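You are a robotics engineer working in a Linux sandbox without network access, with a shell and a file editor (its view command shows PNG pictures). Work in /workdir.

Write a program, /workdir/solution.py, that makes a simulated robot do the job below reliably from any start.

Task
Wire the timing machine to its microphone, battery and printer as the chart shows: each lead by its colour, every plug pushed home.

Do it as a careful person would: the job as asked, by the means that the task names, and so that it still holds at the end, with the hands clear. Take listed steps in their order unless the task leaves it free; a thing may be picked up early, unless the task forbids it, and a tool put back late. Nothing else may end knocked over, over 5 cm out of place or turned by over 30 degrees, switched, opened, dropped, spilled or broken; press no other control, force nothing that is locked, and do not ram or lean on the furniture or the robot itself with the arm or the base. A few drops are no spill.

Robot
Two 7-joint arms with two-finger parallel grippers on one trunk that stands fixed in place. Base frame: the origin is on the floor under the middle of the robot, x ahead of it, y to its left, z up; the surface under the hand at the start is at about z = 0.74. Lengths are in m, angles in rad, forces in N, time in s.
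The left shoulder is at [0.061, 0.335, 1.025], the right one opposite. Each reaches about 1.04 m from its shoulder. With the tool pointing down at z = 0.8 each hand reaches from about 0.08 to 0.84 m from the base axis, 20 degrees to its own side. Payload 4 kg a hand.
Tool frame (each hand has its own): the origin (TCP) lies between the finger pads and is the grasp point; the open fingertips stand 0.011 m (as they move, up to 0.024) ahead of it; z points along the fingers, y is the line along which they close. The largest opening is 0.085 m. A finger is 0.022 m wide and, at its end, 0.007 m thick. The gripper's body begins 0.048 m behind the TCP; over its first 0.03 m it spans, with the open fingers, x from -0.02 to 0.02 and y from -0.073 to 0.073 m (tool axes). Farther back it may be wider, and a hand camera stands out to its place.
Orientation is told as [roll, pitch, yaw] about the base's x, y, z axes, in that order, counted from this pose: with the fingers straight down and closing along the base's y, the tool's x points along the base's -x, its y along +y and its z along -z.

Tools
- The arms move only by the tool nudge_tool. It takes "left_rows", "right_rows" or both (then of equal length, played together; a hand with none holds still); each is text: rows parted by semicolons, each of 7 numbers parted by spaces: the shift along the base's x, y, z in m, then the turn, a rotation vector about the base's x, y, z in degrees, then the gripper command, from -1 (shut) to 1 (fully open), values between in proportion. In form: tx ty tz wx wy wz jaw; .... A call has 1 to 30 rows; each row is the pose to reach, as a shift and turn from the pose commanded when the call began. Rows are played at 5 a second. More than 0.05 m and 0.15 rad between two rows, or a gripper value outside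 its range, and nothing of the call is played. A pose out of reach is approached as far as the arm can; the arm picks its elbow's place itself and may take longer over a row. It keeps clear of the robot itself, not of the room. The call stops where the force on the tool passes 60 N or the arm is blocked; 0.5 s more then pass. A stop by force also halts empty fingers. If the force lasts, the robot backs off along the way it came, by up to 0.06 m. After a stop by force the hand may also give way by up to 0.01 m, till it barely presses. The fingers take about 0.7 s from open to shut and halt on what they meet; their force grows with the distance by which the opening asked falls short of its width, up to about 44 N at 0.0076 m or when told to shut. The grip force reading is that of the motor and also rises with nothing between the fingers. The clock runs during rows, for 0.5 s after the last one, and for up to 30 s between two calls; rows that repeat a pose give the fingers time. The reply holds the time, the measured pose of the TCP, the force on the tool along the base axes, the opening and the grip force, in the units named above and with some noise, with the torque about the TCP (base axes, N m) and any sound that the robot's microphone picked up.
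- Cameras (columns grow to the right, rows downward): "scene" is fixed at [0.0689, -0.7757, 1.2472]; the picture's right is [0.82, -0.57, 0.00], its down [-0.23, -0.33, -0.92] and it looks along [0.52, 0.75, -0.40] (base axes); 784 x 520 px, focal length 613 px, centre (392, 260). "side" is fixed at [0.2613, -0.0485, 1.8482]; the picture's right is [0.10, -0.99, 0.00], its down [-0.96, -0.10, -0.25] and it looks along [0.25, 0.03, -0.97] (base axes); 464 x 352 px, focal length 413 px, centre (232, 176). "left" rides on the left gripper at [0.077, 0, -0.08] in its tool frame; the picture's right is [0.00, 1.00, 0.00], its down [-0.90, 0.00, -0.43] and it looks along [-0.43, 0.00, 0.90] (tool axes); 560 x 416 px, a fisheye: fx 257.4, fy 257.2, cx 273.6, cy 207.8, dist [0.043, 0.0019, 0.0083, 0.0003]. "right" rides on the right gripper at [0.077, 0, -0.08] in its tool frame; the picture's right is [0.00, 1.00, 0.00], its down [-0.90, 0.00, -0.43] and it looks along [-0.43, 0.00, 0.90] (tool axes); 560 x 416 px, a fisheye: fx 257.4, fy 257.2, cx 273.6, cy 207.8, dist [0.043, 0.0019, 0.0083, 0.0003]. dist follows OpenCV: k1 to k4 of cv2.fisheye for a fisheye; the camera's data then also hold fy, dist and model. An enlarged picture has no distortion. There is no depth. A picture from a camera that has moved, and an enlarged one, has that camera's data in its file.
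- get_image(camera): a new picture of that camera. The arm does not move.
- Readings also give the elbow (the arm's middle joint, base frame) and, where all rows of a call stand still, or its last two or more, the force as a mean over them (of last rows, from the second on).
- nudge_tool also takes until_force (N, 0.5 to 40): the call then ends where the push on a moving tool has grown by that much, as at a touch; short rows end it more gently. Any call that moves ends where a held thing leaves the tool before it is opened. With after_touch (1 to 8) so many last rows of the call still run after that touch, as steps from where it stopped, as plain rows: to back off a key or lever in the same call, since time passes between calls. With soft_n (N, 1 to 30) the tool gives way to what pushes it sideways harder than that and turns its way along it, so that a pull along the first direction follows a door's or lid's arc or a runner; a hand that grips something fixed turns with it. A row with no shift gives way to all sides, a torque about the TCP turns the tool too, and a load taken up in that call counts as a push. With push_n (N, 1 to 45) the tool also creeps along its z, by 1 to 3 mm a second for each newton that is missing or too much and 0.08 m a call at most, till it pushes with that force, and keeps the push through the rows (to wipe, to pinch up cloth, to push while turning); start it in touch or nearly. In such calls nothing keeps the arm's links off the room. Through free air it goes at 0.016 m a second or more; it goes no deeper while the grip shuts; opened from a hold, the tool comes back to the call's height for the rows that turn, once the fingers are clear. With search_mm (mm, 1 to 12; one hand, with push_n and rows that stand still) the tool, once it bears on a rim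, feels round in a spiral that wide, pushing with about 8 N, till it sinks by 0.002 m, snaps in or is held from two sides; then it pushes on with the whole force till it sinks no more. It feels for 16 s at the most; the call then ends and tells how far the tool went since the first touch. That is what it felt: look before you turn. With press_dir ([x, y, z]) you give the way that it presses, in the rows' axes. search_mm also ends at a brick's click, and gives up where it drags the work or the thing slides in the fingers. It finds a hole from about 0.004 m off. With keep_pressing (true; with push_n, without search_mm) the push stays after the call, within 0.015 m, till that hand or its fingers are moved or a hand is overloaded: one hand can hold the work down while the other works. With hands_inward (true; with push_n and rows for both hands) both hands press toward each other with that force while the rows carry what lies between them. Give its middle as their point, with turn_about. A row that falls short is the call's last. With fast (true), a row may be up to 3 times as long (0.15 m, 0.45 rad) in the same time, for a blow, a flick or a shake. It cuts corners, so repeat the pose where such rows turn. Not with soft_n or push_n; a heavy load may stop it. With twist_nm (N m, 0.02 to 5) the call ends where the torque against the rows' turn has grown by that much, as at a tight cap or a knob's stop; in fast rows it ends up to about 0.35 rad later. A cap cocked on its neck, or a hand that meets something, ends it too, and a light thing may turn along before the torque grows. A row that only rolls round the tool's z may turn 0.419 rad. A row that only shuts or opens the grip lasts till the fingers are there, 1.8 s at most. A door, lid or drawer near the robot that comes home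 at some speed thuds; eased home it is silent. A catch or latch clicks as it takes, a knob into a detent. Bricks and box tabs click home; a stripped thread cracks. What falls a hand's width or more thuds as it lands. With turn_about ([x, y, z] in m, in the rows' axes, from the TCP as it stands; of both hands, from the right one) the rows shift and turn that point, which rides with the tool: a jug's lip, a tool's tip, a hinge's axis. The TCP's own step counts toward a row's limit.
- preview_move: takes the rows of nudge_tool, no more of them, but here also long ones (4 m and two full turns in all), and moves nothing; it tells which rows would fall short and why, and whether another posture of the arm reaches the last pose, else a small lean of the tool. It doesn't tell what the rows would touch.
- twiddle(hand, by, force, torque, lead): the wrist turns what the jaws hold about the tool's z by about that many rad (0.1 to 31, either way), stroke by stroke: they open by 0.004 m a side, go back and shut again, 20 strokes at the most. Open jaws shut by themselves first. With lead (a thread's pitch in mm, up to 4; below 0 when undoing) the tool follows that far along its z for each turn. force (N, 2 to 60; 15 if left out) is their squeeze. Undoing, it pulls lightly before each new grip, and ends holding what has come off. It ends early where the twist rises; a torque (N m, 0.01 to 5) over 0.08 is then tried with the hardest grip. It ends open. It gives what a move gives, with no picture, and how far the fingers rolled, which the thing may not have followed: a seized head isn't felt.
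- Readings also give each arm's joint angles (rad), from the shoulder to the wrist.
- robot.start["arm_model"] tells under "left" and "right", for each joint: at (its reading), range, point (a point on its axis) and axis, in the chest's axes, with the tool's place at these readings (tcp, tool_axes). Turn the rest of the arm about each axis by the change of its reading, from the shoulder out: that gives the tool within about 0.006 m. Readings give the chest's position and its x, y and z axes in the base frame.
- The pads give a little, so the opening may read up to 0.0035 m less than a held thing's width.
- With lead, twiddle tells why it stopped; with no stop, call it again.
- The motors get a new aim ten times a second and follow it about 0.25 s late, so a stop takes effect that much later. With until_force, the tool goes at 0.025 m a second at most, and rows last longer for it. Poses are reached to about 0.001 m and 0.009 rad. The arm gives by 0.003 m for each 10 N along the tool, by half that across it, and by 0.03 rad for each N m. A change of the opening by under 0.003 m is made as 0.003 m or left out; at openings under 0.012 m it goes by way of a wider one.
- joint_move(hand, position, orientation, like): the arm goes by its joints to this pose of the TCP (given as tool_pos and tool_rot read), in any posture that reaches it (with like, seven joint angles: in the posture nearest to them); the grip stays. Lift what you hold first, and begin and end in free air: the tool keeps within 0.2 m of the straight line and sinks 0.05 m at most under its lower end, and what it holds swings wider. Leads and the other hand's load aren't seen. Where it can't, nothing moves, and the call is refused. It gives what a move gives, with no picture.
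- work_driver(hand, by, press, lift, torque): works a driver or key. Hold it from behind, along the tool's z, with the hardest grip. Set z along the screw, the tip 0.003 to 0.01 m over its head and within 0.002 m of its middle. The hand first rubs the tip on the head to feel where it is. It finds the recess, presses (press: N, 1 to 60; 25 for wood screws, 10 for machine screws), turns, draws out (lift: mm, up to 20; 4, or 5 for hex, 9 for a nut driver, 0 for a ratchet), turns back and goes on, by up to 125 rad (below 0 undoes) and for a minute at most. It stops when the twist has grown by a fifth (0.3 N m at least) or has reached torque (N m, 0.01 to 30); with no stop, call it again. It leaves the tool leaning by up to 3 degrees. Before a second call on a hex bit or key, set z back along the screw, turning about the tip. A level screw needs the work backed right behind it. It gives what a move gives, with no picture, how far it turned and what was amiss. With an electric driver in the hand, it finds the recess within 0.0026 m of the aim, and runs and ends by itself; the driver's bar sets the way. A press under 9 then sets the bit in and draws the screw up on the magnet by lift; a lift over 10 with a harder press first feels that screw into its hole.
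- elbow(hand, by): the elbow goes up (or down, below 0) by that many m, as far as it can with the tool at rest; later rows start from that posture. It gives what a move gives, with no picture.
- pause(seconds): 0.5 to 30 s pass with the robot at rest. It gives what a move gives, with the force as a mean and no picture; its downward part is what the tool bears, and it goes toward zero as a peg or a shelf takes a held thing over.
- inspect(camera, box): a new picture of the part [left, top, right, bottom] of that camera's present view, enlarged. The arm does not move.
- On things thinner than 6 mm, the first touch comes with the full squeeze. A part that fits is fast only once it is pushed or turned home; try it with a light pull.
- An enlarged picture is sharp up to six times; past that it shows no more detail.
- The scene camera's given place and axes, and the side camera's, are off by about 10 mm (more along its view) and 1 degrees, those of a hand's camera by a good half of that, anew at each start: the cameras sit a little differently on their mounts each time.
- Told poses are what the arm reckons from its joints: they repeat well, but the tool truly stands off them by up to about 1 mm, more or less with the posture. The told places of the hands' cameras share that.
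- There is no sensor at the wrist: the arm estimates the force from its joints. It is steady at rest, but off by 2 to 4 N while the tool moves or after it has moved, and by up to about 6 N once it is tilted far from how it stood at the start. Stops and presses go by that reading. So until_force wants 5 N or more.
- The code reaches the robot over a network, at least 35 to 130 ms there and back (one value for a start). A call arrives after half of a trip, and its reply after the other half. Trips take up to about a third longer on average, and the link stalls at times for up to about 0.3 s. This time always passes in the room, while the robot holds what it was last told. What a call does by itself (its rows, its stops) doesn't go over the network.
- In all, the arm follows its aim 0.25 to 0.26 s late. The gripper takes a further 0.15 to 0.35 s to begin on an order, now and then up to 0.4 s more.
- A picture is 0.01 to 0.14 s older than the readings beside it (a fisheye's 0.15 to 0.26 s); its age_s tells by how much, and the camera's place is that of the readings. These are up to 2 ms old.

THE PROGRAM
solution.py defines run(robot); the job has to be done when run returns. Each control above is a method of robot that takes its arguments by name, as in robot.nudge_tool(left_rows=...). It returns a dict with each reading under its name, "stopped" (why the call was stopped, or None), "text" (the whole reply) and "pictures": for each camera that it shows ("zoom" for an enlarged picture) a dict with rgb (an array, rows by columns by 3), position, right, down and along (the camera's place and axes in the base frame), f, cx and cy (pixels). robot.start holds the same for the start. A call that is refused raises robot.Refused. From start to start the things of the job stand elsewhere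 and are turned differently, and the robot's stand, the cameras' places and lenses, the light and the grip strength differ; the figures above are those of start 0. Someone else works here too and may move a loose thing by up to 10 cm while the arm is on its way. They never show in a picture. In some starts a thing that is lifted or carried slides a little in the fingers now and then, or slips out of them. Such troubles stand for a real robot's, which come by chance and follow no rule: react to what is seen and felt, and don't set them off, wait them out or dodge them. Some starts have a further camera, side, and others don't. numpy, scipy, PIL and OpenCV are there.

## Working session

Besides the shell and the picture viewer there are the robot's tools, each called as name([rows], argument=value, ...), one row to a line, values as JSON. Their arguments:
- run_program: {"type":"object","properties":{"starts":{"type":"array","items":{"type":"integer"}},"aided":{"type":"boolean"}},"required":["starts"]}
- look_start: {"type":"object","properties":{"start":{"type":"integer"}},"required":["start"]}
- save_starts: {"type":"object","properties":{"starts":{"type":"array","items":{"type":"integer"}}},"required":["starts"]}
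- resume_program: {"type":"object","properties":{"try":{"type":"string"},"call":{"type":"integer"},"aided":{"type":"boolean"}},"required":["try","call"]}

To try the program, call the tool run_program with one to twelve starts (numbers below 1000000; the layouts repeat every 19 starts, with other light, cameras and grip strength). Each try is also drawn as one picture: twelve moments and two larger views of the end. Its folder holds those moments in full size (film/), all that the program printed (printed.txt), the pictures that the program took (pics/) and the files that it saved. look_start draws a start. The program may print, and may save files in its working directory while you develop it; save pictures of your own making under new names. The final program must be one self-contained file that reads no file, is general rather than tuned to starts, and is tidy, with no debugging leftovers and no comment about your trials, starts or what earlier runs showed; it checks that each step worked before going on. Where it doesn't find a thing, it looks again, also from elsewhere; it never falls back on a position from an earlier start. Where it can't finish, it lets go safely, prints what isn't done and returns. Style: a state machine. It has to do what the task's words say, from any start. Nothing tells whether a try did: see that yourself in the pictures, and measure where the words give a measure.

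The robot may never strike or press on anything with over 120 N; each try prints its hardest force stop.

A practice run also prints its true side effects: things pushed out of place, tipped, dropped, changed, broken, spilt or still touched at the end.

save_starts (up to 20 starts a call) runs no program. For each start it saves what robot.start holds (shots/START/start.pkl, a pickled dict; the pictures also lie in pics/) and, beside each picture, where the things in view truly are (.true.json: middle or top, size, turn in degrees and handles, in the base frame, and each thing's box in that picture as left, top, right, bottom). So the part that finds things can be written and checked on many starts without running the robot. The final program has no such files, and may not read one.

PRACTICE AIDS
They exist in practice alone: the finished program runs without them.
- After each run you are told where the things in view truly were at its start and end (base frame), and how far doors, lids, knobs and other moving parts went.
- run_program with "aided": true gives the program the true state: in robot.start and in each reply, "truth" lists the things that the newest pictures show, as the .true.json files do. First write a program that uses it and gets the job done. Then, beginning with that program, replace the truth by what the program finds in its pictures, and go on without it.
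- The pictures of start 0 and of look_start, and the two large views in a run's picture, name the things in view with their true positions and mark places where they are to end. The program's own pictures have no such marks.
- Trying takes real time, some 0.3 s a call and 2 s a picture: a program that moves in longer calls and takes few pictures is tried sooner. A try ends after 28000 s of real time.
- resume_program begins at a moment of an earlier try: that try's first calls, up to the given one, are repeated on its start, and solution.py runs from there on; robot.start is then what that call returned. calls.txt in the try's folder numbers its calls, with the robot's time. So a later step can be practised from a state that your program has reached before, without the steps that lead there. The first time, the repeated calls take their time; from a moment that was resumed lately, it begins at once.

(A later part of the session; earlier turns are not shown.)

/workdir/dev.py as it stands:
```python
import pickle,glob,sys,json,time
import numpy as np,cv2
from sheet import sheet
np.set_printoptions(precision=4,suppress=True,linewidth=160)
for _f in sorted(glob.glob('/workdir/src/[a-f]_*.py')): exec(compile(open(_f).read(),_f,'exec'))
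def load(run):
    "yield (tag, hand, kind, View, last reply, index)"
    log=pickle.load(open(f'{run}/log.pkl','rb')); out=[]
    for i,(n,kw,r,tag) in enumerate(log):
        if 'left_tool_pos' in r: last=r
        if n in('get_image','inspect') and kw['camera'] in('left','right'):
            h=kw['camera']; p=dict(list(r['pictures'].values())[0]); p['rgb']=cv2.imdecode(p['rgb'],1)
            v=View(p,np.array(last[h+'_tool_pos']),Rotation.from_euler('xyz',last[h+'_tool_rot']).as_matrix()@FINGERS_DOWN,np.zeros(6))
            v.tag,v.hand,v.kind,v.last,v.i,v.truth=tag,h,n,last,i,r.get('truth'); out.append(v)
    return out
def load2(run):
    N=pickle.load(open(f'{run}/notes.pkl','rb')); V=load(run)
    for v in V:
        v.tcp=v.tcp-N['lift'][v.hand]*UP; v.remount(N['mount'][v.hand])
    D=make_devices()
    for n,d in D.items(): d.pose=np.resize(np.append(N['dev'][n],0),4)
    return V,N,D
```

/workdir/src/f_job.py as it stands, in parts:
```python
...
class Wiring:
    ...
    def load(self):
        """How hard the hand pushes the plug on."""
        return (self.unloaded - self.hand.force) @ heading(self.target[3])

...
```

```bash
cd /workdir && cat src/a_core.py src/b_front.py src/x_rec.py src/x_run.py; cat lg.py ed.py
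```

```text
from dataclasses import dataclass
from enum import Enum, auto
from itertools import product

import cv2
import numpy as np
from scipy.optimize import least_squares
from scipy.spatial.transform import Rotation

TABLE = 0.74
UP = np.array([0.0, 0.0, 1.0])
FINGERS_DOWN = np.diag([-1.0, 1.0, -1.0])
CAMERA_PLACE = np.array([0.077, 0.0, -0.08])
CAMERA_AXES = np.array([[0.0, 1.0, 0.0], [-0.9026, 0.0, -0.4305], [-0.4305, 0.0, 0.9026]])


def heading(yaw):
    return np.array([np.cos(yaw), np.sin(yaw), 0.0])


def leftward(yaw):
    return np.array([-np.sin(yaw), np.cos(yaw), 0.0])


def wrap(angle):
    return (angle + np.pi) % (2 * np.pi) - np.pi


def turned(yaw, rise=0.0, roll=0.0):
    """Axes (ahead, left, up) as columns, after a roll, a rise of the nose and a yaw."""
    return Rotation.from_euler("xyz", [roll, -rise, yaw]).as_matrix()


def tool_axes(yaw, tilt=0.0, roll=0.0):
    """Tool axes with the fingers swung forward from the vertical by tilt."""
    return turned(yaw, tilt, roll) @ FINGERS_DOWN


def fingertip_reach(tilt):
    """How far the shut fingertips stand ahead of the tool point, and how far below it."""
    return (0.024 * np.sin(tilt) + 0.011 * np.cos(tilt), 0.024 * np.cos(tilt) + 0.011 * abs(np.sin(tilt)))


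def raised(pose, by):
    return pose[0] + by * UP, pose[1]


class View:
    """A picture of a hand camera, placed by the tool's pose and the camera's mount error."""

    def __init__(self, picture, tcp, axes, mount):
        self.picture, self.rgb = picture, picture["rgb"]
        self.tcp, self.axes = tcp, axes
        self.remount(mount)

    def remount(self, mount):
        self.eye = self.tcp + self.axes @ (CAMERA_PLACE + mount[:3] @ CAMERA_AXES)
        self.frame = Rotation.from_rotvec(mount[3:]).as_matrix().T @ CAMERA_AXES @ self.axes.T
        return self

    def project(self, points):
        p = self.picture
        c = (np.asarray(points) - self.eye) @ self.frame.T
        if p.get("model") == "fisheye":
            r = np.maximum(np.hypot(c[..., 0], c[..., 1]), 1e-9)
            t = np.arctan2(r, c[..., 2])
            scale = t * np.polyval([*p["dist"][::-1], 1.0], t * t) / r
        else:
            scale = 1.0 / np.maximum(c[..., 2], 1e-6)
        return np.stack([p["f"] * scale * c[..., 0] + p["cx"],
                         p.get("fy", p["f"]) * scale * c[..., 1] + p["cy"]], -1)

    def footprint(self, point):
        """The size of a pixel at a point."""
        return (point - self.eye) @ self.frame[2] / self.picture["f"]

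    def holds(self, pixels, margin=0):
        rows, columns = self.rgb.shape[:2]
        return np.all((pixels >= margin) & (pixels <= [columns - 1 - margin, rows - 1 - margin]), -1)

    def sample(self, points, image=None):
        """The picture's values at a two-dimensional grid of points."""
        return lookup(self.rgb if image is None else image, self.project(points))


def lookup(image, pixels):
    pixels = np.clip(pixels, -1e4, 1e4).astype(np.float32)
    return cv2.remap(image, pixels[..., 0], pixels[..., 1], cv2.INTER_LINEAR, borderMode=cv2.BORDER_REPLICATE)


# ---------------------------------------------------------------- the devices

SOCKET_HEIGHT = 0.040
LABEL_HEIGHT, TITLE_HEIGHT = 0.0571, 0.0139
LABEL_WIDTHS = {"SIGNAL": 0.0363, "TURN": 0.0271, "12 V": 0.0197, "DATA": 0.0259,
                "OUT 1": 0.0289, "OUT 2": 0.0289}
LETTER_WIDTHS = {" ": 28, "I": 28, "1": 56, "2": 56, "L": 61, "T": 61, "E": 67, "P": 67, "S": 67, "V": 67,
                 "Y": 67, "G": 78, "O": 78, "M": 83}
HOLES = {"SIGNAL": (0.0073,), "TURN": (0.0128, 0.0088), "DATA": (0.0128, 0.0053)}
BARREL_HOLE = (0.0063,)
HOLE_GREY, RIM_GREY, RIM_WIDTH = 34, 108, 0.0006
GRAIN = 0.0001
# The solid blocks of each device: from and to which depth, half width and height.
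BLOCKS = {"microphone": [(0.0, 0.112, 0.056, 0.070), (0.034, 0.078, 0.036, 0.106), (0.038, 0.074, 0.028, 0.114)],
          "timing machine": [(0.0, 0.110, 0.102, 0.142)],
          "battery": [(0.0, 0.120, 0.056, 0.070)],
          "printer": [(0.0, 0.120, 0.056, 0.076), (0.055, 0.112, 0.040, 0.094)]}
# Bare strips of each top that can be pressed on: from and to where across, depth and height.
BARE_STRIPS = {"microphone": [(-0.042, 0.042, 0.018, 0.070), (-0.042, 0.042, 0.096, 0.070),
                              (-0.024, -0.024, 0.057, 0.114), (0.024, 0.024, 0.057, 0.114)],
               "timing machine": [(-0.080, 0.080, 0.045, 0.142), (-0.080, 0.080, 0.075, 0.142)],
               "battery": [(-0.036, 0.036, 0.045, 0.070), (-0.036, 0.036, 0.085, 0.070)],
               "printer": [(-0.024, 0.024, 0.078, 0.094)]}


class Device:
    """A box with sockets in its front. Its pose is x, y, yaw and lift of the front's middle."""

    def __init__(self, name, title, labels, pitch, face_grey, ink_grey):
        self.name, self.blocks = name, np.array(BLOCKS[name])
        _, self.depth, half_width, self.height = self.blocks.max(0)
        self.width = 2 * half_width
        self.offsets = {label: (i - (len(labels) - 1) / 2) * pitch for i, label in enumerate(labels)}
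        self.pose = None
        self.taken = set()
        self.marks = []
        self.half = half_width - 0.005
        self.drawing = np.full((round(0.066 / GRAIN), round(2 * self.half / GRAIN)), face_grey, np.float32)
        self.holes = np.zeros_like(self.drawing)
        for label, across in self.offsets.items():
            self._draw_socket(label, across)
            self._draw_word(label, across, LABEL_HEIGHT, LABEL_WIDTHS[label], 0.0071, ink_grey)
        self._draw_word(title[0], 0.0, TITLE_HEIGHT, *title[1:], ink_grey)

    def _draw_socket(self, label, across):
        rows, columns = np.indices(self.drawing.shape)
        du = (columns + 0.5) * GRAIN - self.half - across
        dz = 0.070 - (rows + 0.5) * GRAIN - SOCKET_HEIGHT
        hole = HOLES.get(label, BARREL_HOLE)
        if len(hole) == 1:
            outside = np.hypot(du, dz) - hole[0] / 2
        else:
            outside = np.maximum(abs(du) - hole[0] / 2, abs(dz) - hole[1] / 2)
        self.drawing[outside < RIM_WIDTH] = RIM_GREY
        self.drawing[outside < 0] = HOLE_GREY
        self.holes[outside < 0] = 1.0
        self.marks.append((label, across, SOCKET_HEIGHT, hole[0] / 2 + 0.003, hole[-1] / 2 + 0.003))

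    def _draw_word(self, text, across, height, width, letter_height, grey):
        letters = []
        for letter in text:
            sheet = np.zeros((160, 160), np.uint8)
            cv2.putText(sheet, letter, (20, 120), cv2.FONT_HERSHEY_SIMPLEX, 3.0, 255, 12, cv2.LINE_AA)
            left, top, wide, high = cv2.boundingRect(sheet)
            margin = 0 if letter in "ATVY" else 6
            glyph = sheet[top:top + high, left:left + wide] if wide else sheet
            glyph = cv2.resize(glyph, (LETTER_WIDTHS.get(letter, 72) - 2 * margin, 70))
            letters.append(np.pad(glyph, ((0, 0), (margin, margin))))
        sheet = np.hstack(letters)
        left, _, wide, _ = cv2.boundingRect(sheet)
        columns, rows = round(width / GRAIN), round(letter_height / GRAIN)
        ink = cv2.resize(sheet[:, left:left + wide], (columns, rows)) / 255.0
        left = round((across + self.half) / GRAIN - columns / 2)
        top = round((0.070 - height) / GRAIN - rows / 2)
        patch = self.drawing[top:top + rows, left:left + columns]
        patch += (grey - patch) * ink
        self.marks.append((None, across, height, width / 2 + 0.0015, letter_height / 2 + 0.003))

    def expected(self, across, height, blur, holes=False):
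        """The front's grey values on a grid, or only its holes."""
        small = cv2.resize(self.holes if holes else self.drawing, None, fx=0.5, fy=0.5, interpolation=cv2.INTER_AREA)
        small = cv2.GaussianBlur(small, (0, 0), blur / (2 * GRAIN))
        pixels = np.stack([across + self.half, 0.070 - height], -1) / (2 * GRAIN) - 0.5
        return lookup(small, np.clip(pixels, 0, np.array(small.shape[::-1]) - 1))

    def point(self, across, height, pose=None):
        x, y, yaw, lift = self.pose if pose is None else pose
        return (np.array([x, y, TABLE + lift]) - np.multiply.outer(across, leftward(yaw))
                + np.multiply.outer(height, UP))

    def socket(self, label):
        return self.point(self.offsets[label], SOCKET_HEIGHT)

    def corners(self):
        ahead = heading(self.pose[2]) * self.depth
        return np.array([self.point(u * self.width / 2, z * self.height) + d * ahead
                         for u in (-1, 1) for z in (0, 1) for d in (0, 1)])

    def distance(self, points):
        """How far points are from the device (zero inside it)."""
        local = (points - self.point(0.0, 0.0)) @ turned(self.pose[2])
        return np.min([np.linalg.norm(local - np.clip(local, [near, -half, 0.0], [far, half, height]), axis=-1)
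                       for near, far, half, height in self.blocks], 0)

    def uncovered(self, across, height):
        """Which places of the front are not behind a plug or its cable."""
        bare = np.ones(across.shape, bool)
        for label in self.taken:
            bare &= (height > 0.052) | (height > 0.030) & (abs(across - self.offsets[label]) > 0.022)
        return bare

    def has_colour(self, rgb):
        red, _, blue = np.log(np.maximum(rgb, 1.0))
        warmth = red - blue
        return {"microphone": warmth > 0.15, "battery": warmth < -0.4}.get(self.name, abs(warmth) < 0.45)

    def search(self, view):
        """The best match of the whole front anywhere in a view: (likeness, pose)."""
        step, slack = 0.0015, 5
        grey = cv2.GaussianBlur(cv2.cvtColor(view.rgb, cv2.COLOR_RGB2GRAY).astype(np.float32), (0, 0), 0.7)
        across = np.arange(-self.half, self.half, step)
        heights = np.arange(0.066, 0.006, -step)
        grid = np.meshgrid(across, heights)
        pattern = detail(self.expected(*grid, 0.0013), 5) * self.uncovered(*grid)
        u, z = np.meshgrid(np.arange(-0.42, 0.42, step), 0.066 - step * np.arange(-slack, len(heights) + slack))
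        spread = np.dstack(np.meshgrid(np.arange(u.shape[1] - 4) / 4, np.arange(u.shape[0] - 2) / 2))
        matches = []
        for yaw in np.arange(-0.8, 0.8, 0.016 / self.width):
            for distance in np.arange(0.08, 0.66, 0.012):
                pose = (*(view.eye + distance * heading(yaw))[:2], yaw, 0.0)
                pixels = view.project(self.point(u[::2, ::4], z[::2, ::4], pose)).astype(np.float32)
                strip = detail(lookup(grey, lookup(pixels, spread)), 5)
                _, score, _, (column, row) = cv2.minMaxLoc(cv2.matchTemplate(strip, pattern, cv2.TM_CCOEFF_NORMED))
                ray = self.point(u[0, column] + self.half, SOCKET_HEIGHT + (slack - row) * step, pose) - view.eye
                middle = view.eye + ray * (TABLE + SOCKET_HEIGHT - view.eye[2]) / ray[2]
                matches.append((score, np.array([*middle[:2], yaw, 0.0])))
        best, tried = (0.0, None), []
        for score, pose in sorted(matches, key=lambda match: -match[0])[:100]:
            if len(tried) == 5 or any(np.hypot(*(pose - other)[:2]) < 0.02 for other in tried):
                continue
            tried.append(pose)
            found = self.follow(view, pose, leeway=0.004)
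            if found is not None and self.likeness(view, found[0]) > best[0]:
                best = (self.likeness(view, found[0]), found[0])
        return best

    def likeness(self, view, pose):
        """How well the whole front at a pose agrees with a view, up to 1."""
        step = 0.0005
        u, z = np.meshgrid(np.arange(-self.half, self.half, step), np.arange(0.066, 0.006, -step))
        face = view.sample(self.point(u, z, pose))
        if not self.has_colour(np.median(face.reshape(-1, 3), 0)):
            return 0.0
        grey = cv2.GaussianBlur(cv2.cvtColor(face, cv2.COLOR_RGB2GRAY).astype(np.float32), (0, 0), 0.0012 / step)
        bare = self.uncovered(u, z)
        seen, expected = (detail(image, 15)[bare][None] for image in (grey, self.expected(u, z, 0.0013)))
        return float(cv2.matchTemplate(seen, expected, cv2.TM_CCOEFF_NORMED)[0, 0])

    def spot(self, view, pose, mark, reach):
        """Where on the front a view shows a mark, as a point, or None if it doesn't."""
        label, across, height, half_width, half_height = mark
        step = 0.00025
        extra, wide, high = round(reach / step), round(half_width / step), round(half_height / step)
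        u, z = np.meshgrid(across + step * np.arange(-wide - extra, wide + extra + 1),
                           height - step * np.arange(-high - extra, high + extra + 1))
        inner = np.s_[extra:-extra, extra:-extra]
        blur = 0.0002 if label else 0.0008
        spread = np.hypot(blur, 0.8 * view.footprint(self.point(across, height, pose)))
        pattern = self.expected(u[inner], z[inner], spread)
        seen = cv2.cvtColor(view.sample(self.point(u, z, pose)), cv2.COLOR_RGB2GRAY).astype(np.float32)
        seen = cv2.GaussianBlur(seen, (0, 0), blur / step)
        scores = cv2.matchTemplate(seen, pattern, cv2.TM_CCOEFF_NORMED)
        if label:
            # Light may fall into a hole, so its brightness is left free.
            inside = self.expected(u[inner], z[inner], spread, holes=True)
            inside -= np.float32(np.polyfit(pattern.ravel(), inside.ravel(), 1)[0]) * pattern
            scores = np.where(scores > 0, np.hypot(scores, cv2.matchTemplate(seen, inside, cv2.TM_CCOEFF_NORMED)), 0)
        _, score, _, (column, row) = cv2.minMaxLoc(scores)
        self.score = score  #DBG
        if score < 0.72 or not 0 < min(row, column) <= max(row, column) < 2 * extra:
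            return None
        du = column - extra + vertex(*scores[row, column - 1:column + 2])
        dz = row - extra + vertex(*scores[row - 1:row + 2, column])
        return self.point(across + du * step, height - dz * step, pose)

    def sight(self, view, pose, reach):
        """The marks that a view shows near a pose: rows of across, height, column, row, is a socket."""
        spots = [(mark, self.spot(view, pose, mark, reach)) for mark in self.marks if mark[0] not in self.taken]
        return np.array([(*mark[1:3], *view.project(point), mark[0] is not None)
                         for mark, point in spots if point is not None]).reshape(-1, 5)

    def socket_in(self, view, label):
        """A socket's middle as a view through the fingers shows it, or None."""
        _, across, height, half_width, half_height = next(mark for mark in self.marks if mark[0] == label)
        point = self.spot(view, self.pose, (label, across, height, half_width - 0.0016, half_height - 0.0016), 0.004)
        if point is None:
            return None
        ray = point - view.eye
        return view.eye + ray * ((self.socket(label) - view.eye) @ ray) / (ray @ ray)

    def misfit(self, view, seen, pose):
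        """How far the marks seen lie from where a pose puts them, in units of their accuracy."""
        points = self.point(seen[:, 0], seen[:, 1], pose)
        metres = np.linalg.norm(points - view.eye, axis=1) / view.picture["f"]
        accuracy = np.where(seen[:, 4:] > 0, [0.00012, 0.00012], [0.0006, 0.0003])
        return ((view.project(points) - seen[:, 2:4]) * metres[:, None] / accuracy).ravel()

    def follow(self, view, pose, reaches=(0.008, 0.003), leeway=0.0002):
        """Refine a pose on a view. Returns the pose and the marks seen, or None if too few show."""
        for reach in reaches:
            seen = self.sight(view, pose, reach)
            if len(seen) < 2 or np.ptp(seen[:, 0]) < 0.02:
                return None
            pose = least_squares(lambda p: np.append(self.misfit(view, seen, p), p[3] / leeway), pose,
                                 loss="soft_l1", x_scale=[0.001, 0.001, 0.02, 0.001]).x
        return pose, seen


def detail(grey, scale):
    """A grey picture without its shading and long level edges, and with strong contrasts held down."""
    logs = np.log(grey + 10.0)
    return np.tanh((logs - cv2.blur(logs, (6 * scale + 1, 1))) / 0.25)


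def vertex(before, at, after):
    """Where the parabola through three equally spaced values peaks, from the middle one."""
    return 0.5 * (before - after) / min(before - 2 * at + after, -1e-9)


def make_devices():
    devices = [
        Device("microphone", ("MICROPHONE", 0.0672, 0.0071), ("SIGNAL", "TURN"), 0.052, 62, 135),
        Device("timing machine", ("TIMING MACHINE", 0.0930, 0.0082), ("SIGNAL", "TURN", "12 V", "DATA"),
               0.050, 135, 30),
        Device("battery", ("BATTERY 12 V", 0.0772, 0.0082), ("OUT 1", "OUT 2"), 0.052, 61, 150),
        Device("printer", ("PRINTER", 0.0492, 0.0082), ("DATA", "12 V"), 0.052, 82, 30)]
    return {device.name: device for device in devices}


import pickle as _pickle, time as _time
_CAP = 1100
class _Rec:
    def __init__(s, robot):
        s._r = robot; s.start = robot.start; s.Refused = robot.Refused; s.log = [('start', {}, robot.start, '')]; s.tag = ''
    def __getattr__(s, name):
        f = getattr(s._r, name)
        def g(**kw):
            if len(s.log) > _CAP: raise RuntimeError('call cap')
            r = f(**kw)
            s.log.append((name, kw, {k: v for k, v in r.items() if k != 'text' or name != 'nudge_tool'}, s.tag)); return r
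        return g
    def save(s):
        out = []
        for n, kw, r, tag in s.log:
            r = dict(r)
            if 'pictures' in r:
                r['pictures'] = {c: dict(p, rgb=cv2.imencode('.jpg', p['rgb'], [cv2.IMWRITE_JPEG_QUALITY, 98, cv2.IMWRITE_JPEG_SAMPLING_FACTOR, cv2.IMWRITE_JPEG_SAMPLING_FACTOR_444])[1]) for c, p in r['pictures'].items()}
            out.append((n, kw, r, tag))
        _pickle.dump(out, open('log.pkl', 'wb'))


import traceback as _tb
_R = None; _OUT = []; _FITS = []
def dbg(*a, tag=None, plan=None, fit=None):
    if tag is not None: _R.tag = tag
    f = lambda x: ('%.4f' % x if isinstance(x, (float, np.floating)) else np.array2string(x, precision=3, suppress_small=True, max_line_width=300) if isinstance(x, np.ndarray) else str(x))
    _OUT.append('%d ' % (len(_R.log) - 1) + ' '.join(f(x) for x in a))
    if fit is not None: v, l, p, h = fit; _FITS.append(('fit', len(_R.log) - 1, a[0], v.picture['f'], v.tcp, v.axes, v.eye, v.frame, l.colour, p, h))
    if plan is not None:
        im = np.zeros_like(plan.rgb); im[plan.seen] = (50, 40, 30); im[plan.seen & plan.table] = (120, 90, 60); im[plan.mat] = (90, 110, 130)
        for c, m in plan.colours.items(): im[m] = {'yellow': (255, 255, 0), 'blue': (0, 0, 255), 'red': (255, 0, 0), 'white': (255, 255, 255), 'green': (0, 255, 0)}[c]
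        _FITS.append(('plan', len(_R.log) - 1, cv2.imencode('.png', im)[1], plan.origin, plan.plugs, plan.view.eye))
def run(robot):
    global _R
    _R = robot = _Rec(robot); del _OUT[:], _FITS[:]
    w = Wiring(robot)
    try:
        w.run()
    except Exception:
        _OUT.append(_tb.format_exc()); print(_tb.format_exc()[-600:])
    finally:
        b = w.bench; robot.save()
        open('dbg.txt', 'w').write('\n'.join(_OUT) + '\n')
        _pickle.dump(dict(mount={h.name: h.mount for h in b.hands}, lift={h.name: h.lift for h in b.hands}, tint={h.name: h.mat_tint for h in b.hands}, dev={n: d.pose for n, d in b.devices.items()}, fits=_FITS), open('notes.pkl', 'wb'))
import pickle,sys,numpy as np
np.set_printoptions(precision=4,suppress=True,linewidth=200)
log=pickle.load(open(sys.argv[1]+'/log.pkl','rb'))
a,b=int(sys.argv[2]),int(sys.argv[3]); hs=sys.argv[4:] or ['left','right']
for i in range(a,b+1):
    n,kw,r,tag=log[i]
    if 'left_tool_pos' not in r: print(i,n,str(r.get('text',''))[:200].replace('\n',' ') if n=='preview_move' else ''); continue
    o={k:v for k,v in kw.items() if 'rows' not in k}
    s=' | '.join('%s %s %s F%s g%.4f'%(h[0],np.array(r[h+'_tool_pos']),np.array(r[h+'_tool_rot']),np.array(r.get(h+'_mean force',r[h+'_contact_force'])).round(1),r[h+'_finger_gap']) for h in hs)
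    print(i,'%.1f'%r['time_s'],''.join(k[0].upper() for k in kw if 'rows' in k),o,s,r.get('heard') or '', 'STOP' if r.get('stopped') else '')
def sub(p,pairs):
    p='/workdir/src/'+p; s=open(p).read()
    for a,b in pairs:
        if isinstance(a,tuple):
            assert s.count(a[0])==1,(p,a,s.count(a[0])); i=s.index(a[0]); j=s.index(a[1],i+1) if a[1] else len(s); s=s[:i]+b+s[j:]
        else:
            assert s.count(a)==1,(p,a,s.count(a)); s=s.replace(a,b)
    open(p,'w').write(s)
```

```bash
cd /workdir && ls runs | tail -8; grep -v "survey\|^[0-9]* search\|np.float\|descend" runs/011_start0/dbg.txt | sed -n 20,170p | cut -c1-170
```

```text
010_start0
010_start1
010_start3
010_start6
011_start0
011_start17
011_start3
011_start9
78 locate microphone 5 [ 0.628  0.235 -0.049  0.   ] [5.633 8.878 0.525 0.004] 0.9783 0.1710
78 == CHOOSE None None None
78 == SCAN None None None
86 == CHOOSE None None None
86 == INSPECT yellow 1 right
88 locate timing machine 9 [0.634 0.039 0.052 0.   ] [ 0.26   1.678 -1.589  0.077] 0.9647 0.2548
91 overhead [ 0.524  0.232  0.746 -0.035  0.   ] 0.9706 True
92 stance right [27.  0.] 12
92 == GRASP yellow 1 right
96 near [-0.252 -0.483  0.632] [-0.063  0.083] 1.0000
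101 held 0.013 [-0.949  0.003 -0.499] [ 0.062 -0.355] 1.0000
101 == CARRY yellow 1 right
104 carried True 0.013 [ 0.406 -0.191  0.088] [ 2.03 -0.69  2.05]
104 == BRACE yellow 1 right
108 touch [-0.252  0.246  0.124] [-1.79  1.52  7.12]
108   bear left [ 1.79 -1.52 -7.12] [0. 0. 0.] [0. 0. 0.]
109   bear left [-1.7  -0.95 -4.35] [-3.02   0.171 -6.313] [0. 0. 0.]
110   bear left [ -5.33  -0.21 -12.22] [ -5.245   0.224 -12.949] [-0.3  0.1  0.1]
111   bear left [ -5.9   -1.44 -20.  ] [ -7.237   0.101 -19.659] [-0.5  0.1  0.1]
112   bear left [ -8.61  -0.91 -26.44] [ -9.715   0.367 -25.959] [-0.9  0.5  0.1]
113   bear left [ -9.08  -0.68 -30.88] [-11.246   0.447 -30.005] [-1.   0.6  0.1]
114   bear left [-12.31  -0.39 -33.86] [-12.611   0.446 -32.497] [-1.2  0.7  0.1]
115 brace True [-0.075  0.075  0.142] [ 0.138 -0.018 -0.99 ] [-0.786 -0.61  -0.098]
115 braced
115 == AIM yellow 1 right
116 socket [0.075 0.109 0.276] 0.9898
116 held 0.013 [-0.317  0.026 -0.693] [ 0.073 -0.156] 1.0000
116 == ENTER yellow 1 right
119   before [-2.612 -0.497  0.468] [-0.188  0.06 ]
120 entry (0, 0) [ 7.191 -0.043  0.025] [-0.386  0.471 -0.8  ] False
120 == DRIVE yellow 1 right
121   drive 22 [ 0.651  0.473 -0.62 ] [ 1.247  0.105 -2.4  ] [ 0.7 -0.2  2.2] True True
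122   drive 30 [ 6.01   2.618 -1.491] [13.021  1.009 -4.95 ] [ 0.62 -0.35  2.54] True False
122 == RELEASE yellow 1 right
123 unloaded [ 5.211 -2.026 -3.24 ]
129 == VERIFY yellow 1 right
132 locate timing machine 8 [0.636 0.042 0.027 0.   ] [  2.469   2.815 -25.536   0.043] 0.9776 0.2417
133 examine yellow 1 [ 1.283  0.197 -0.13 ] [0.005 0.014] 1.0000
133 == CHOOSE yellow 1 right
133 == INSPECT yellow 0 left
137 locate microphone 5 [ 0.628  0.235 -0.047 -0.   ] [-0.389  0.267  1.814 -0.04 ] 0.9768 0.2268
140 overhead [0.526 0.32  0.746 0.99  0.   ] 1.0000 True
141 stance left [20.  0.] 12
141 == GRASP yellow 0 left
145 near [ 1.36   0.088 -0.352] [-0.243  0.34 ] 1.0000
150 held 0.013 [-1.533 -1.124 -0.091] [ 0.097 -1.832] 1.0000
150 == CARRY yellow 0 left
153 carried True 0.013 [0.166 0.08  0.52 ] [ 1.54 -1.18 -0.76]
153 == BRACE yellow 0 left
158 touch [ 0.18   0.177 -2.381] [-2.32 -3.14  4.42]
158   bear right [ 2.32  3.14 -4.42] [0. 0. 0.] [0. 0. 0.]
159   bear right [ 0.66  2.69 -9.02] [-2.896 -0.479 -6.355] [-0.2 -0.2  0. ]
160   bear right [ -0.88   2.04 -12.36] [ -5.872  -0.933 -12.674] [-0.5 -0.4 -0.1]
161   bear right [ -2.48   1.41 -16.24] [ -8.857  -1.285 -18.996] [-0.9 -0.8 -0.2]
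162   bear right [ -3.94   2.58 -22.16] [-11.899  -1.517 -25.297] [-1.1 -0.9 -0.2]
163 brace False [-0.024  0.057  0.114] [ 0.331  0.442 -0.834] [0.919 0.047 0.39 ]
172 touch [ 0.266 -0.293 -2.073] [-2.35 -0.8   6.43]
172   bear right [ 2.35  0.8  -6.43] [0. 0. 0.] [0. 0. 0.]
173   bear right [ -0.7   -0.53 -11.72] [-3.059 -0.038 -6.296] [-0.3 -0.1  0. ]
174   bear right [ -1.64  -0.04 -16.98] [ -6.021   0.237 -12.633] [-0.5 -0.2  0. ]
175   bear right [ -4.85  -0.39 -21.4 ] [ -9.344   0.427 -18.79 ] [-0.8 -0.2 -0.1]
176   bear right [ -6.09   0.4  -26.1 ] [-12.192   0.777 -24.6  ] [-1.  -0.3 -0.1]
177 brace False [0.024 0.057 0.114] [ 0.254  0.338 -0.906] [-0.181  0.937  0.299]
181 NOT BRACED
181 == AIM yellow 0 left
182 socket [-0.111 -0.286 -0.222] 0.9811
182 held 0.013 [-1.097 -1.167 -0.294] [ 0.113 -1.548] 1.0000
182 == ENTER yellow 0 left
185   before [-3.074  0.378  0.144] [0.188 0.053]
186 entry (0, 0) [ 7.513 -0.073  0.091] [ 0.995  0.127 -1.8  ] False
186 == DRIVE yellow 0 left
187   drive 22 [ 8.766  0.218 -0.373] [12.037 -1.157 -3.82 ] [0.13 0.2  1.21] False False
187 == RELEASE yellow 0 left
188 unloaded [ 4.718 -0.479 -1.91 ]
191 == VERIFY yellow 0 left
194 locate microphone 3 [ 0.645  0.234 -0.075  0.   ] [ 17.521  -0.909 -27.701   0.005] 0.9739 0.1507
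195 examine yellow 0 [-8.561 -0.192  0.03 ] [0.011 0.013] 1.0000
195 == REGRIP yellow 0 left
201 near [-0.831  1.85   0.309] [-0.042 -0.156] 1.0000
206 held 0.014 [-0.032  0.026 -0.11 ] [-0.055 -0.126] 1.0000
207 == BRACE yellow 0 right
211 touch [ 0.213  0.139 -0.976] [ 0.74 -2.46  2.25]
211   bear left [-0.74  2.46 -2.25] [0. 0. 0.] [0. 0. 0.]
212   bear left [-3.99  1.27 -9.59] [-2.263 -0.276 -6.618] [-0.3 -0.1  0. ]
213   bear left [ -3.72   0.69 -17.04] [ -4.371  -0.347 -13.293] [-0.5 -0.2 -0.1]
214   bear left [ -5.96   0.69 -25.71] [ -7.196  -0.262 -19.697] [-0.8  0.  -0.2]
215   bear left [ -9.03   0.62 -30.11] [ -9.647  -0.164 -23.999] [-1.   0.  -0.2]
216   bear left [-12.25   0.24 -33.77] [-11.024  -0.042 -26.76 ] [-1.2  0.1 -0.2]
217   bear left [-12.01   0.13 -35.15] [-11.274   0.213 -28.241] [-1.2  0.1 -0.2]
217 brace True [-0.024  0.057  0.114] [ 0.039 -0.134 -0.99 ] [-0.483 -0.87   0.098]
217 braced
217 == DRIVE yellow 0 right
218   drive 22 [-9.227  2.464 -0.129] [ 2.459  1.588 -0.61 ] [ 0.1 -2.2  3.4] False True
219   drive 30 [ 7.182  6.512 -0.548] [16.145  2.279 -3.24 ] [-0.34 -0.68  1.01] False False
220   drive 38 [22.697  6.007 -0.402] [14.959  1.78  -2.21 ] [-0.27 -0.58 -0.16] False False
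220 == RELEASE yellow 0 right
221 unloaded [ 6.369 -3.776 -0.62 ]
228 == VERIFY yellow 0 right
233 not followed microphone None
233 NOT LOCATED microphone
235 not followed microphone None
235 locate microphone 3 [ 0.675  0.236 -0.124  0.   ] [ 29.116   1.511 -49.876   0.015] 0.9496 0.3570
236 examine yellow 0 [-7.327 -0.27  -0.165] [0.013 0.021] 1.0000
236 == REGRIP yellow 0 right
242 near [-1.25   1.414  0.351] [ 0.158 -0.689] 1.0000
247 held 0.013 [-0.745  0.021  0.225] [ 0.012 -0.062] 1.0000
248 == BRACE yellow 0 right
252 touch [-0.396  0.107  0.021] [ 1.62 -0.29  3.67]
252   bear left [-1.62  0.29 -3.67] [0. 0. 0.] [0. 0. 0.]
253   bear left [ -2.04  -0.38 -11.63] [-2.184  0.256 -6.646] [ 0.  -0.1  0.1]
254   bear left [ -7.7   -0.13 -18.06] [ -4.843   0.744 -13.103] [-0.3  0.   0.1]
255   bear left [ -8.48   1.05 -26.13] [ -6.602   1.335 -19.852] [-0.5  0.1  0.1]
256   bear left [ -9.88   0.54 -30.95] [ -8.149   1.532 -24.007] [-0.4  0.3  0.1]
257   bear left [-10.88   0.93 -34.31] [ -9.206   1.908 -26.474] [-0.5  0.3  0.1]
258   bear left [-10.6    0.87 -35.52] [ -9.913   2.147 -27.766] [-0.5  0.3  0.1]
258 brace True [-0.024  0.057  0.114] [ 0.098 -0.099 -0.99 ] [-0.709 -0.705 -0.   ]
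258 braced
258 == DRIVE yellow 0 right
259   drive 22 [-9.108  2.31   0.044] [3.579 3.048 1.   ] [-0.4 -2.2  4.6] False True
260   drive 30 [ 7.125  6.558 -0.239] [13.104  1.589  0.65 ] [-1.37 -2.47  1.2 ] False False
261   drive 38 [24.951  6.157 -0.291] [11.488  0.732  0.66 ] [-1.35 -2.5   0.76] False False
261 == RELEASE yellow 0 right
262 unloaded [ 5.489 -3.274  1.19 ]
269 == VERIFY yellow 0 right
274 not followed microphone None
274 NOT LOCATED microphone
276 not followed microphone None
276 NOT LOCATED microphone
278 not followed microphone None
278 NOT LOCATED microphone
284 locate microphone 3 [ 0.704  0.236 -0.167  0.   ] [ 0.749 -1.1    3.948  0.01 ] 0.9528 0.2110
285 examine yellow 0 [-5.06  -0.47   0.024] [0.016 0.01 ] 1.0000
285 == REGRIP yellow 0 right
291 near [-1.166  1.532  0.754] [-0.267 -0.218] 1.0000
296 held 0.014 [-0.043 -0.037 -0.586] [-0.009  0.377] 1.0000
297 == BRACE yellow 0 right
301 touch [ 0.314 -0.638 -1.365] [-2.96  0.59  6.27]
301   bear left [ 2.96 -0.59 -6.27] [0. 0. 0.] [0. 0. 0.]
302   bear left [ -0.97   0.57 -10.67] [-3.107  0.543 -6.249] [-0.3  0.1  0. ]
303   bear left [ -3.66   0.95 -19.18] [ -5.888   0.918 -12.662] [-0.7  0.1  0.1]
304   bear left [ -7.38   1.32 -25.27] [ -8.945   1.324 -18.946] [-1.   0.2  0.1]
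305   bear left [-10.63   2.23 -30.33] [-10.849   1.62  -23.401] [-1.6  0.3 -0.1]
306   bear left [-10.72   1.58 -32.67] [-11.615   1.598 -26.086] [-1.7  0.2 -0.1]
307   bear left [-11.56   2.03 -34.69] [-12.349   1.803 -27.951] [-1.8  0.3 -0.1]
307 brace True [-0.024  0.057  0.114] [ 0.279  0.055 -0.959] [-0.527 -0.826 -0.201]
307 braced
307 == DRIVE yellow 0 right
308   drive 22 [-6.586  2.074 -0.156] [ 0.607 -0.354  0.34 ] [-1.3 -3.5  1.8] False True
309   drive 30 [ 8.895  6.407 -0.759] [12.804 -0.452 -0.43 ] [-0.44 -2.06 -0.12] False False
309 == RELEASE yellow 0 right
310 unloaded [ 6.031 -5.502  1.59 ]
```

```bash
cd /workdir && python3 lg.py runs/011_start0 157 165 right; python3 - <<'E'
import pickle
log=pickle.load(open('/workdir/runs/011_start0/log.pkl','rb'))
for i in (121,162,163,177,218):
    n,kw,r,tag=log[i]; print(i,{k:(v if 'rows' not in k else v[-120:]) for k,v in kw.items()}, r.get('stopped'), r.get('heard'), r['time_s'], log[i-1][2].get('time_s'))
E
sed -n 1,3p runs/011_start0/calls.txt | cut -c1-300; ls runs/011_start0 runs/011_start0/film; cat t24.py | head -30
```

```text
157 246.6 R {'until_force': 9} r [0.687  0.2512 0.8883] [-0.438  0.407 -3.087] F[0.1 1.  3.2] g0.0000  
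158 249.1 R {'until_force': 8} r [0.6868 0.252  0.8788] [-0.442  0.398 -3.098] F[-2.2 -2.1  7.6] g0.0000  
159 250.7 R {} r [0.6866 0.2518 0.8788] [-0.449  0.407 -3.101] F[-0.5 -1.6 12.2] g0.0000  
160 252.2 R {} r [0.6863 0.2516 0.8787] [-0.455  0.415 -3.105] F[ 1.  -1.  15.6] g0.0000  
161 253.8 R {} r [0.6859 0.2512 0.8786] [-0.462  0.425 -3.11 ] F[ 2.6 -0.4 19.4] g0.0000  
162 255.3 R {} r [0.6857 0.2511 0.8786] [-0.468  0.431 -3.115] F[ 4.1 -1.5 25.4] g0.0000  
163 257.4 R {} r [0.6857 0.2508 0.8786] [-0.475  0.441 -3.12 ] F[ 6.6 -0.5 28.4] g0.0000  STOP
164 259.4 R {} r [0.7003 0.2537 0.9093] [-0.475  0.44  -3.119] F[0.8 2.9 1.4] g0.0000  
165 260.2 R {} r [0.7005 0.2542 0.9292] [-0.473  0.44  -3.119] F[1.5 1.5 1.7] g0.0000  
121 {'right_rows': '.00000;0.03792 0.00199 0.00000 0.00000 0.00000 0.00000 -1.00000;0.03792 0.00199 0.00000 0.00000 0.00000 0.00000 -1.00000', 'until_force': np.float64(22.385835573131047)} stopped in row 20 (right hand): the force on the tool changed by as much as was asked; the commanded pose now lies on the row's line, as far along as the tool got snap 178.9 174.4
162 {'right_rows': ';-0.00304 -0.00023 -0.00630 0.00000 0.00000 0.00000 -1.00000;-0.00304 -0.00023 -0.00630 0.00000 0.00000 0.00000 -1.00000'} None None 255.3 253.8
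163 {'right_rows': ';-0.00317 -0.00069 -0.00554 0.00000 0.00000 0.00000 -1.00000;-0.00317 -0.00069 -0.00554 0.00000 0.00000 0.00000 -1.00000'} stopped in row 5 (right hand): the arm was blocked (hand on something outside); the commanded pose is now the measured one None 257.4 255.3
177 {'right_rows': '00;-0.00241 0.00007 -0.00416 0.00000 0.00000 0.00000 -1.00000;-0.00241 0.00007 -0.00416 0.00000 0.00000 0.00000 -1.00000'} stopped in row 5 (right hand): the arm was blocked (hand on something outside); the commanded pose is now the measured one None 288.3 286.3
218 {'right_rows': '0000;0.02469 -0.00184 0.00000 0.00000 0.00000 0.00000 -1.00000;0.02469 -0.00184 0.00000 0.00000 0.00000 0.00000 -1.00000', 'until_force': np.float64(22.337059248346762)} stopped in row 10 (right hand): the force on the tool changed by as much as was asked; the commanded pose now lies on the row's line, as far along as the tool got None 356.9 354.4
1 3.4 s nudge_tool
2 6.1 s joint_move
3 8.1 s nudge_tool
runs/011_start0:
calls.txt
dbg.txt
film
film.png
log.pkl
notes.pkl
pics
printed.txt
solution.py

runs/011_start0/film:
00_0s.png
01_50s.png
02_93s.png
03_185s.png
04_290s.png
05_448s.png
06_650s.png
07_806s.png
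08_996s.png
09_1297s.png
10_1604s.png
11_1919s.png
from dev import *
# sudden moves of things between pictures
for run in sys.argv[1:]:
    V=load(run); print(run)
    a,b=0,0
    last={}
    for v in V:
        for t in v.truth or []:
            n=t['name']
            if 'plug' in n or 'lead' in n: continue
            c=np.array([*t['centre'][:2],t['yaw']/573])
            if n in last and np.linalg.norm(c-last[n])>0.006: print('  ',v.i,v.tag,n,(c-last[n])*[1,1,573])
            last[n]=c
```

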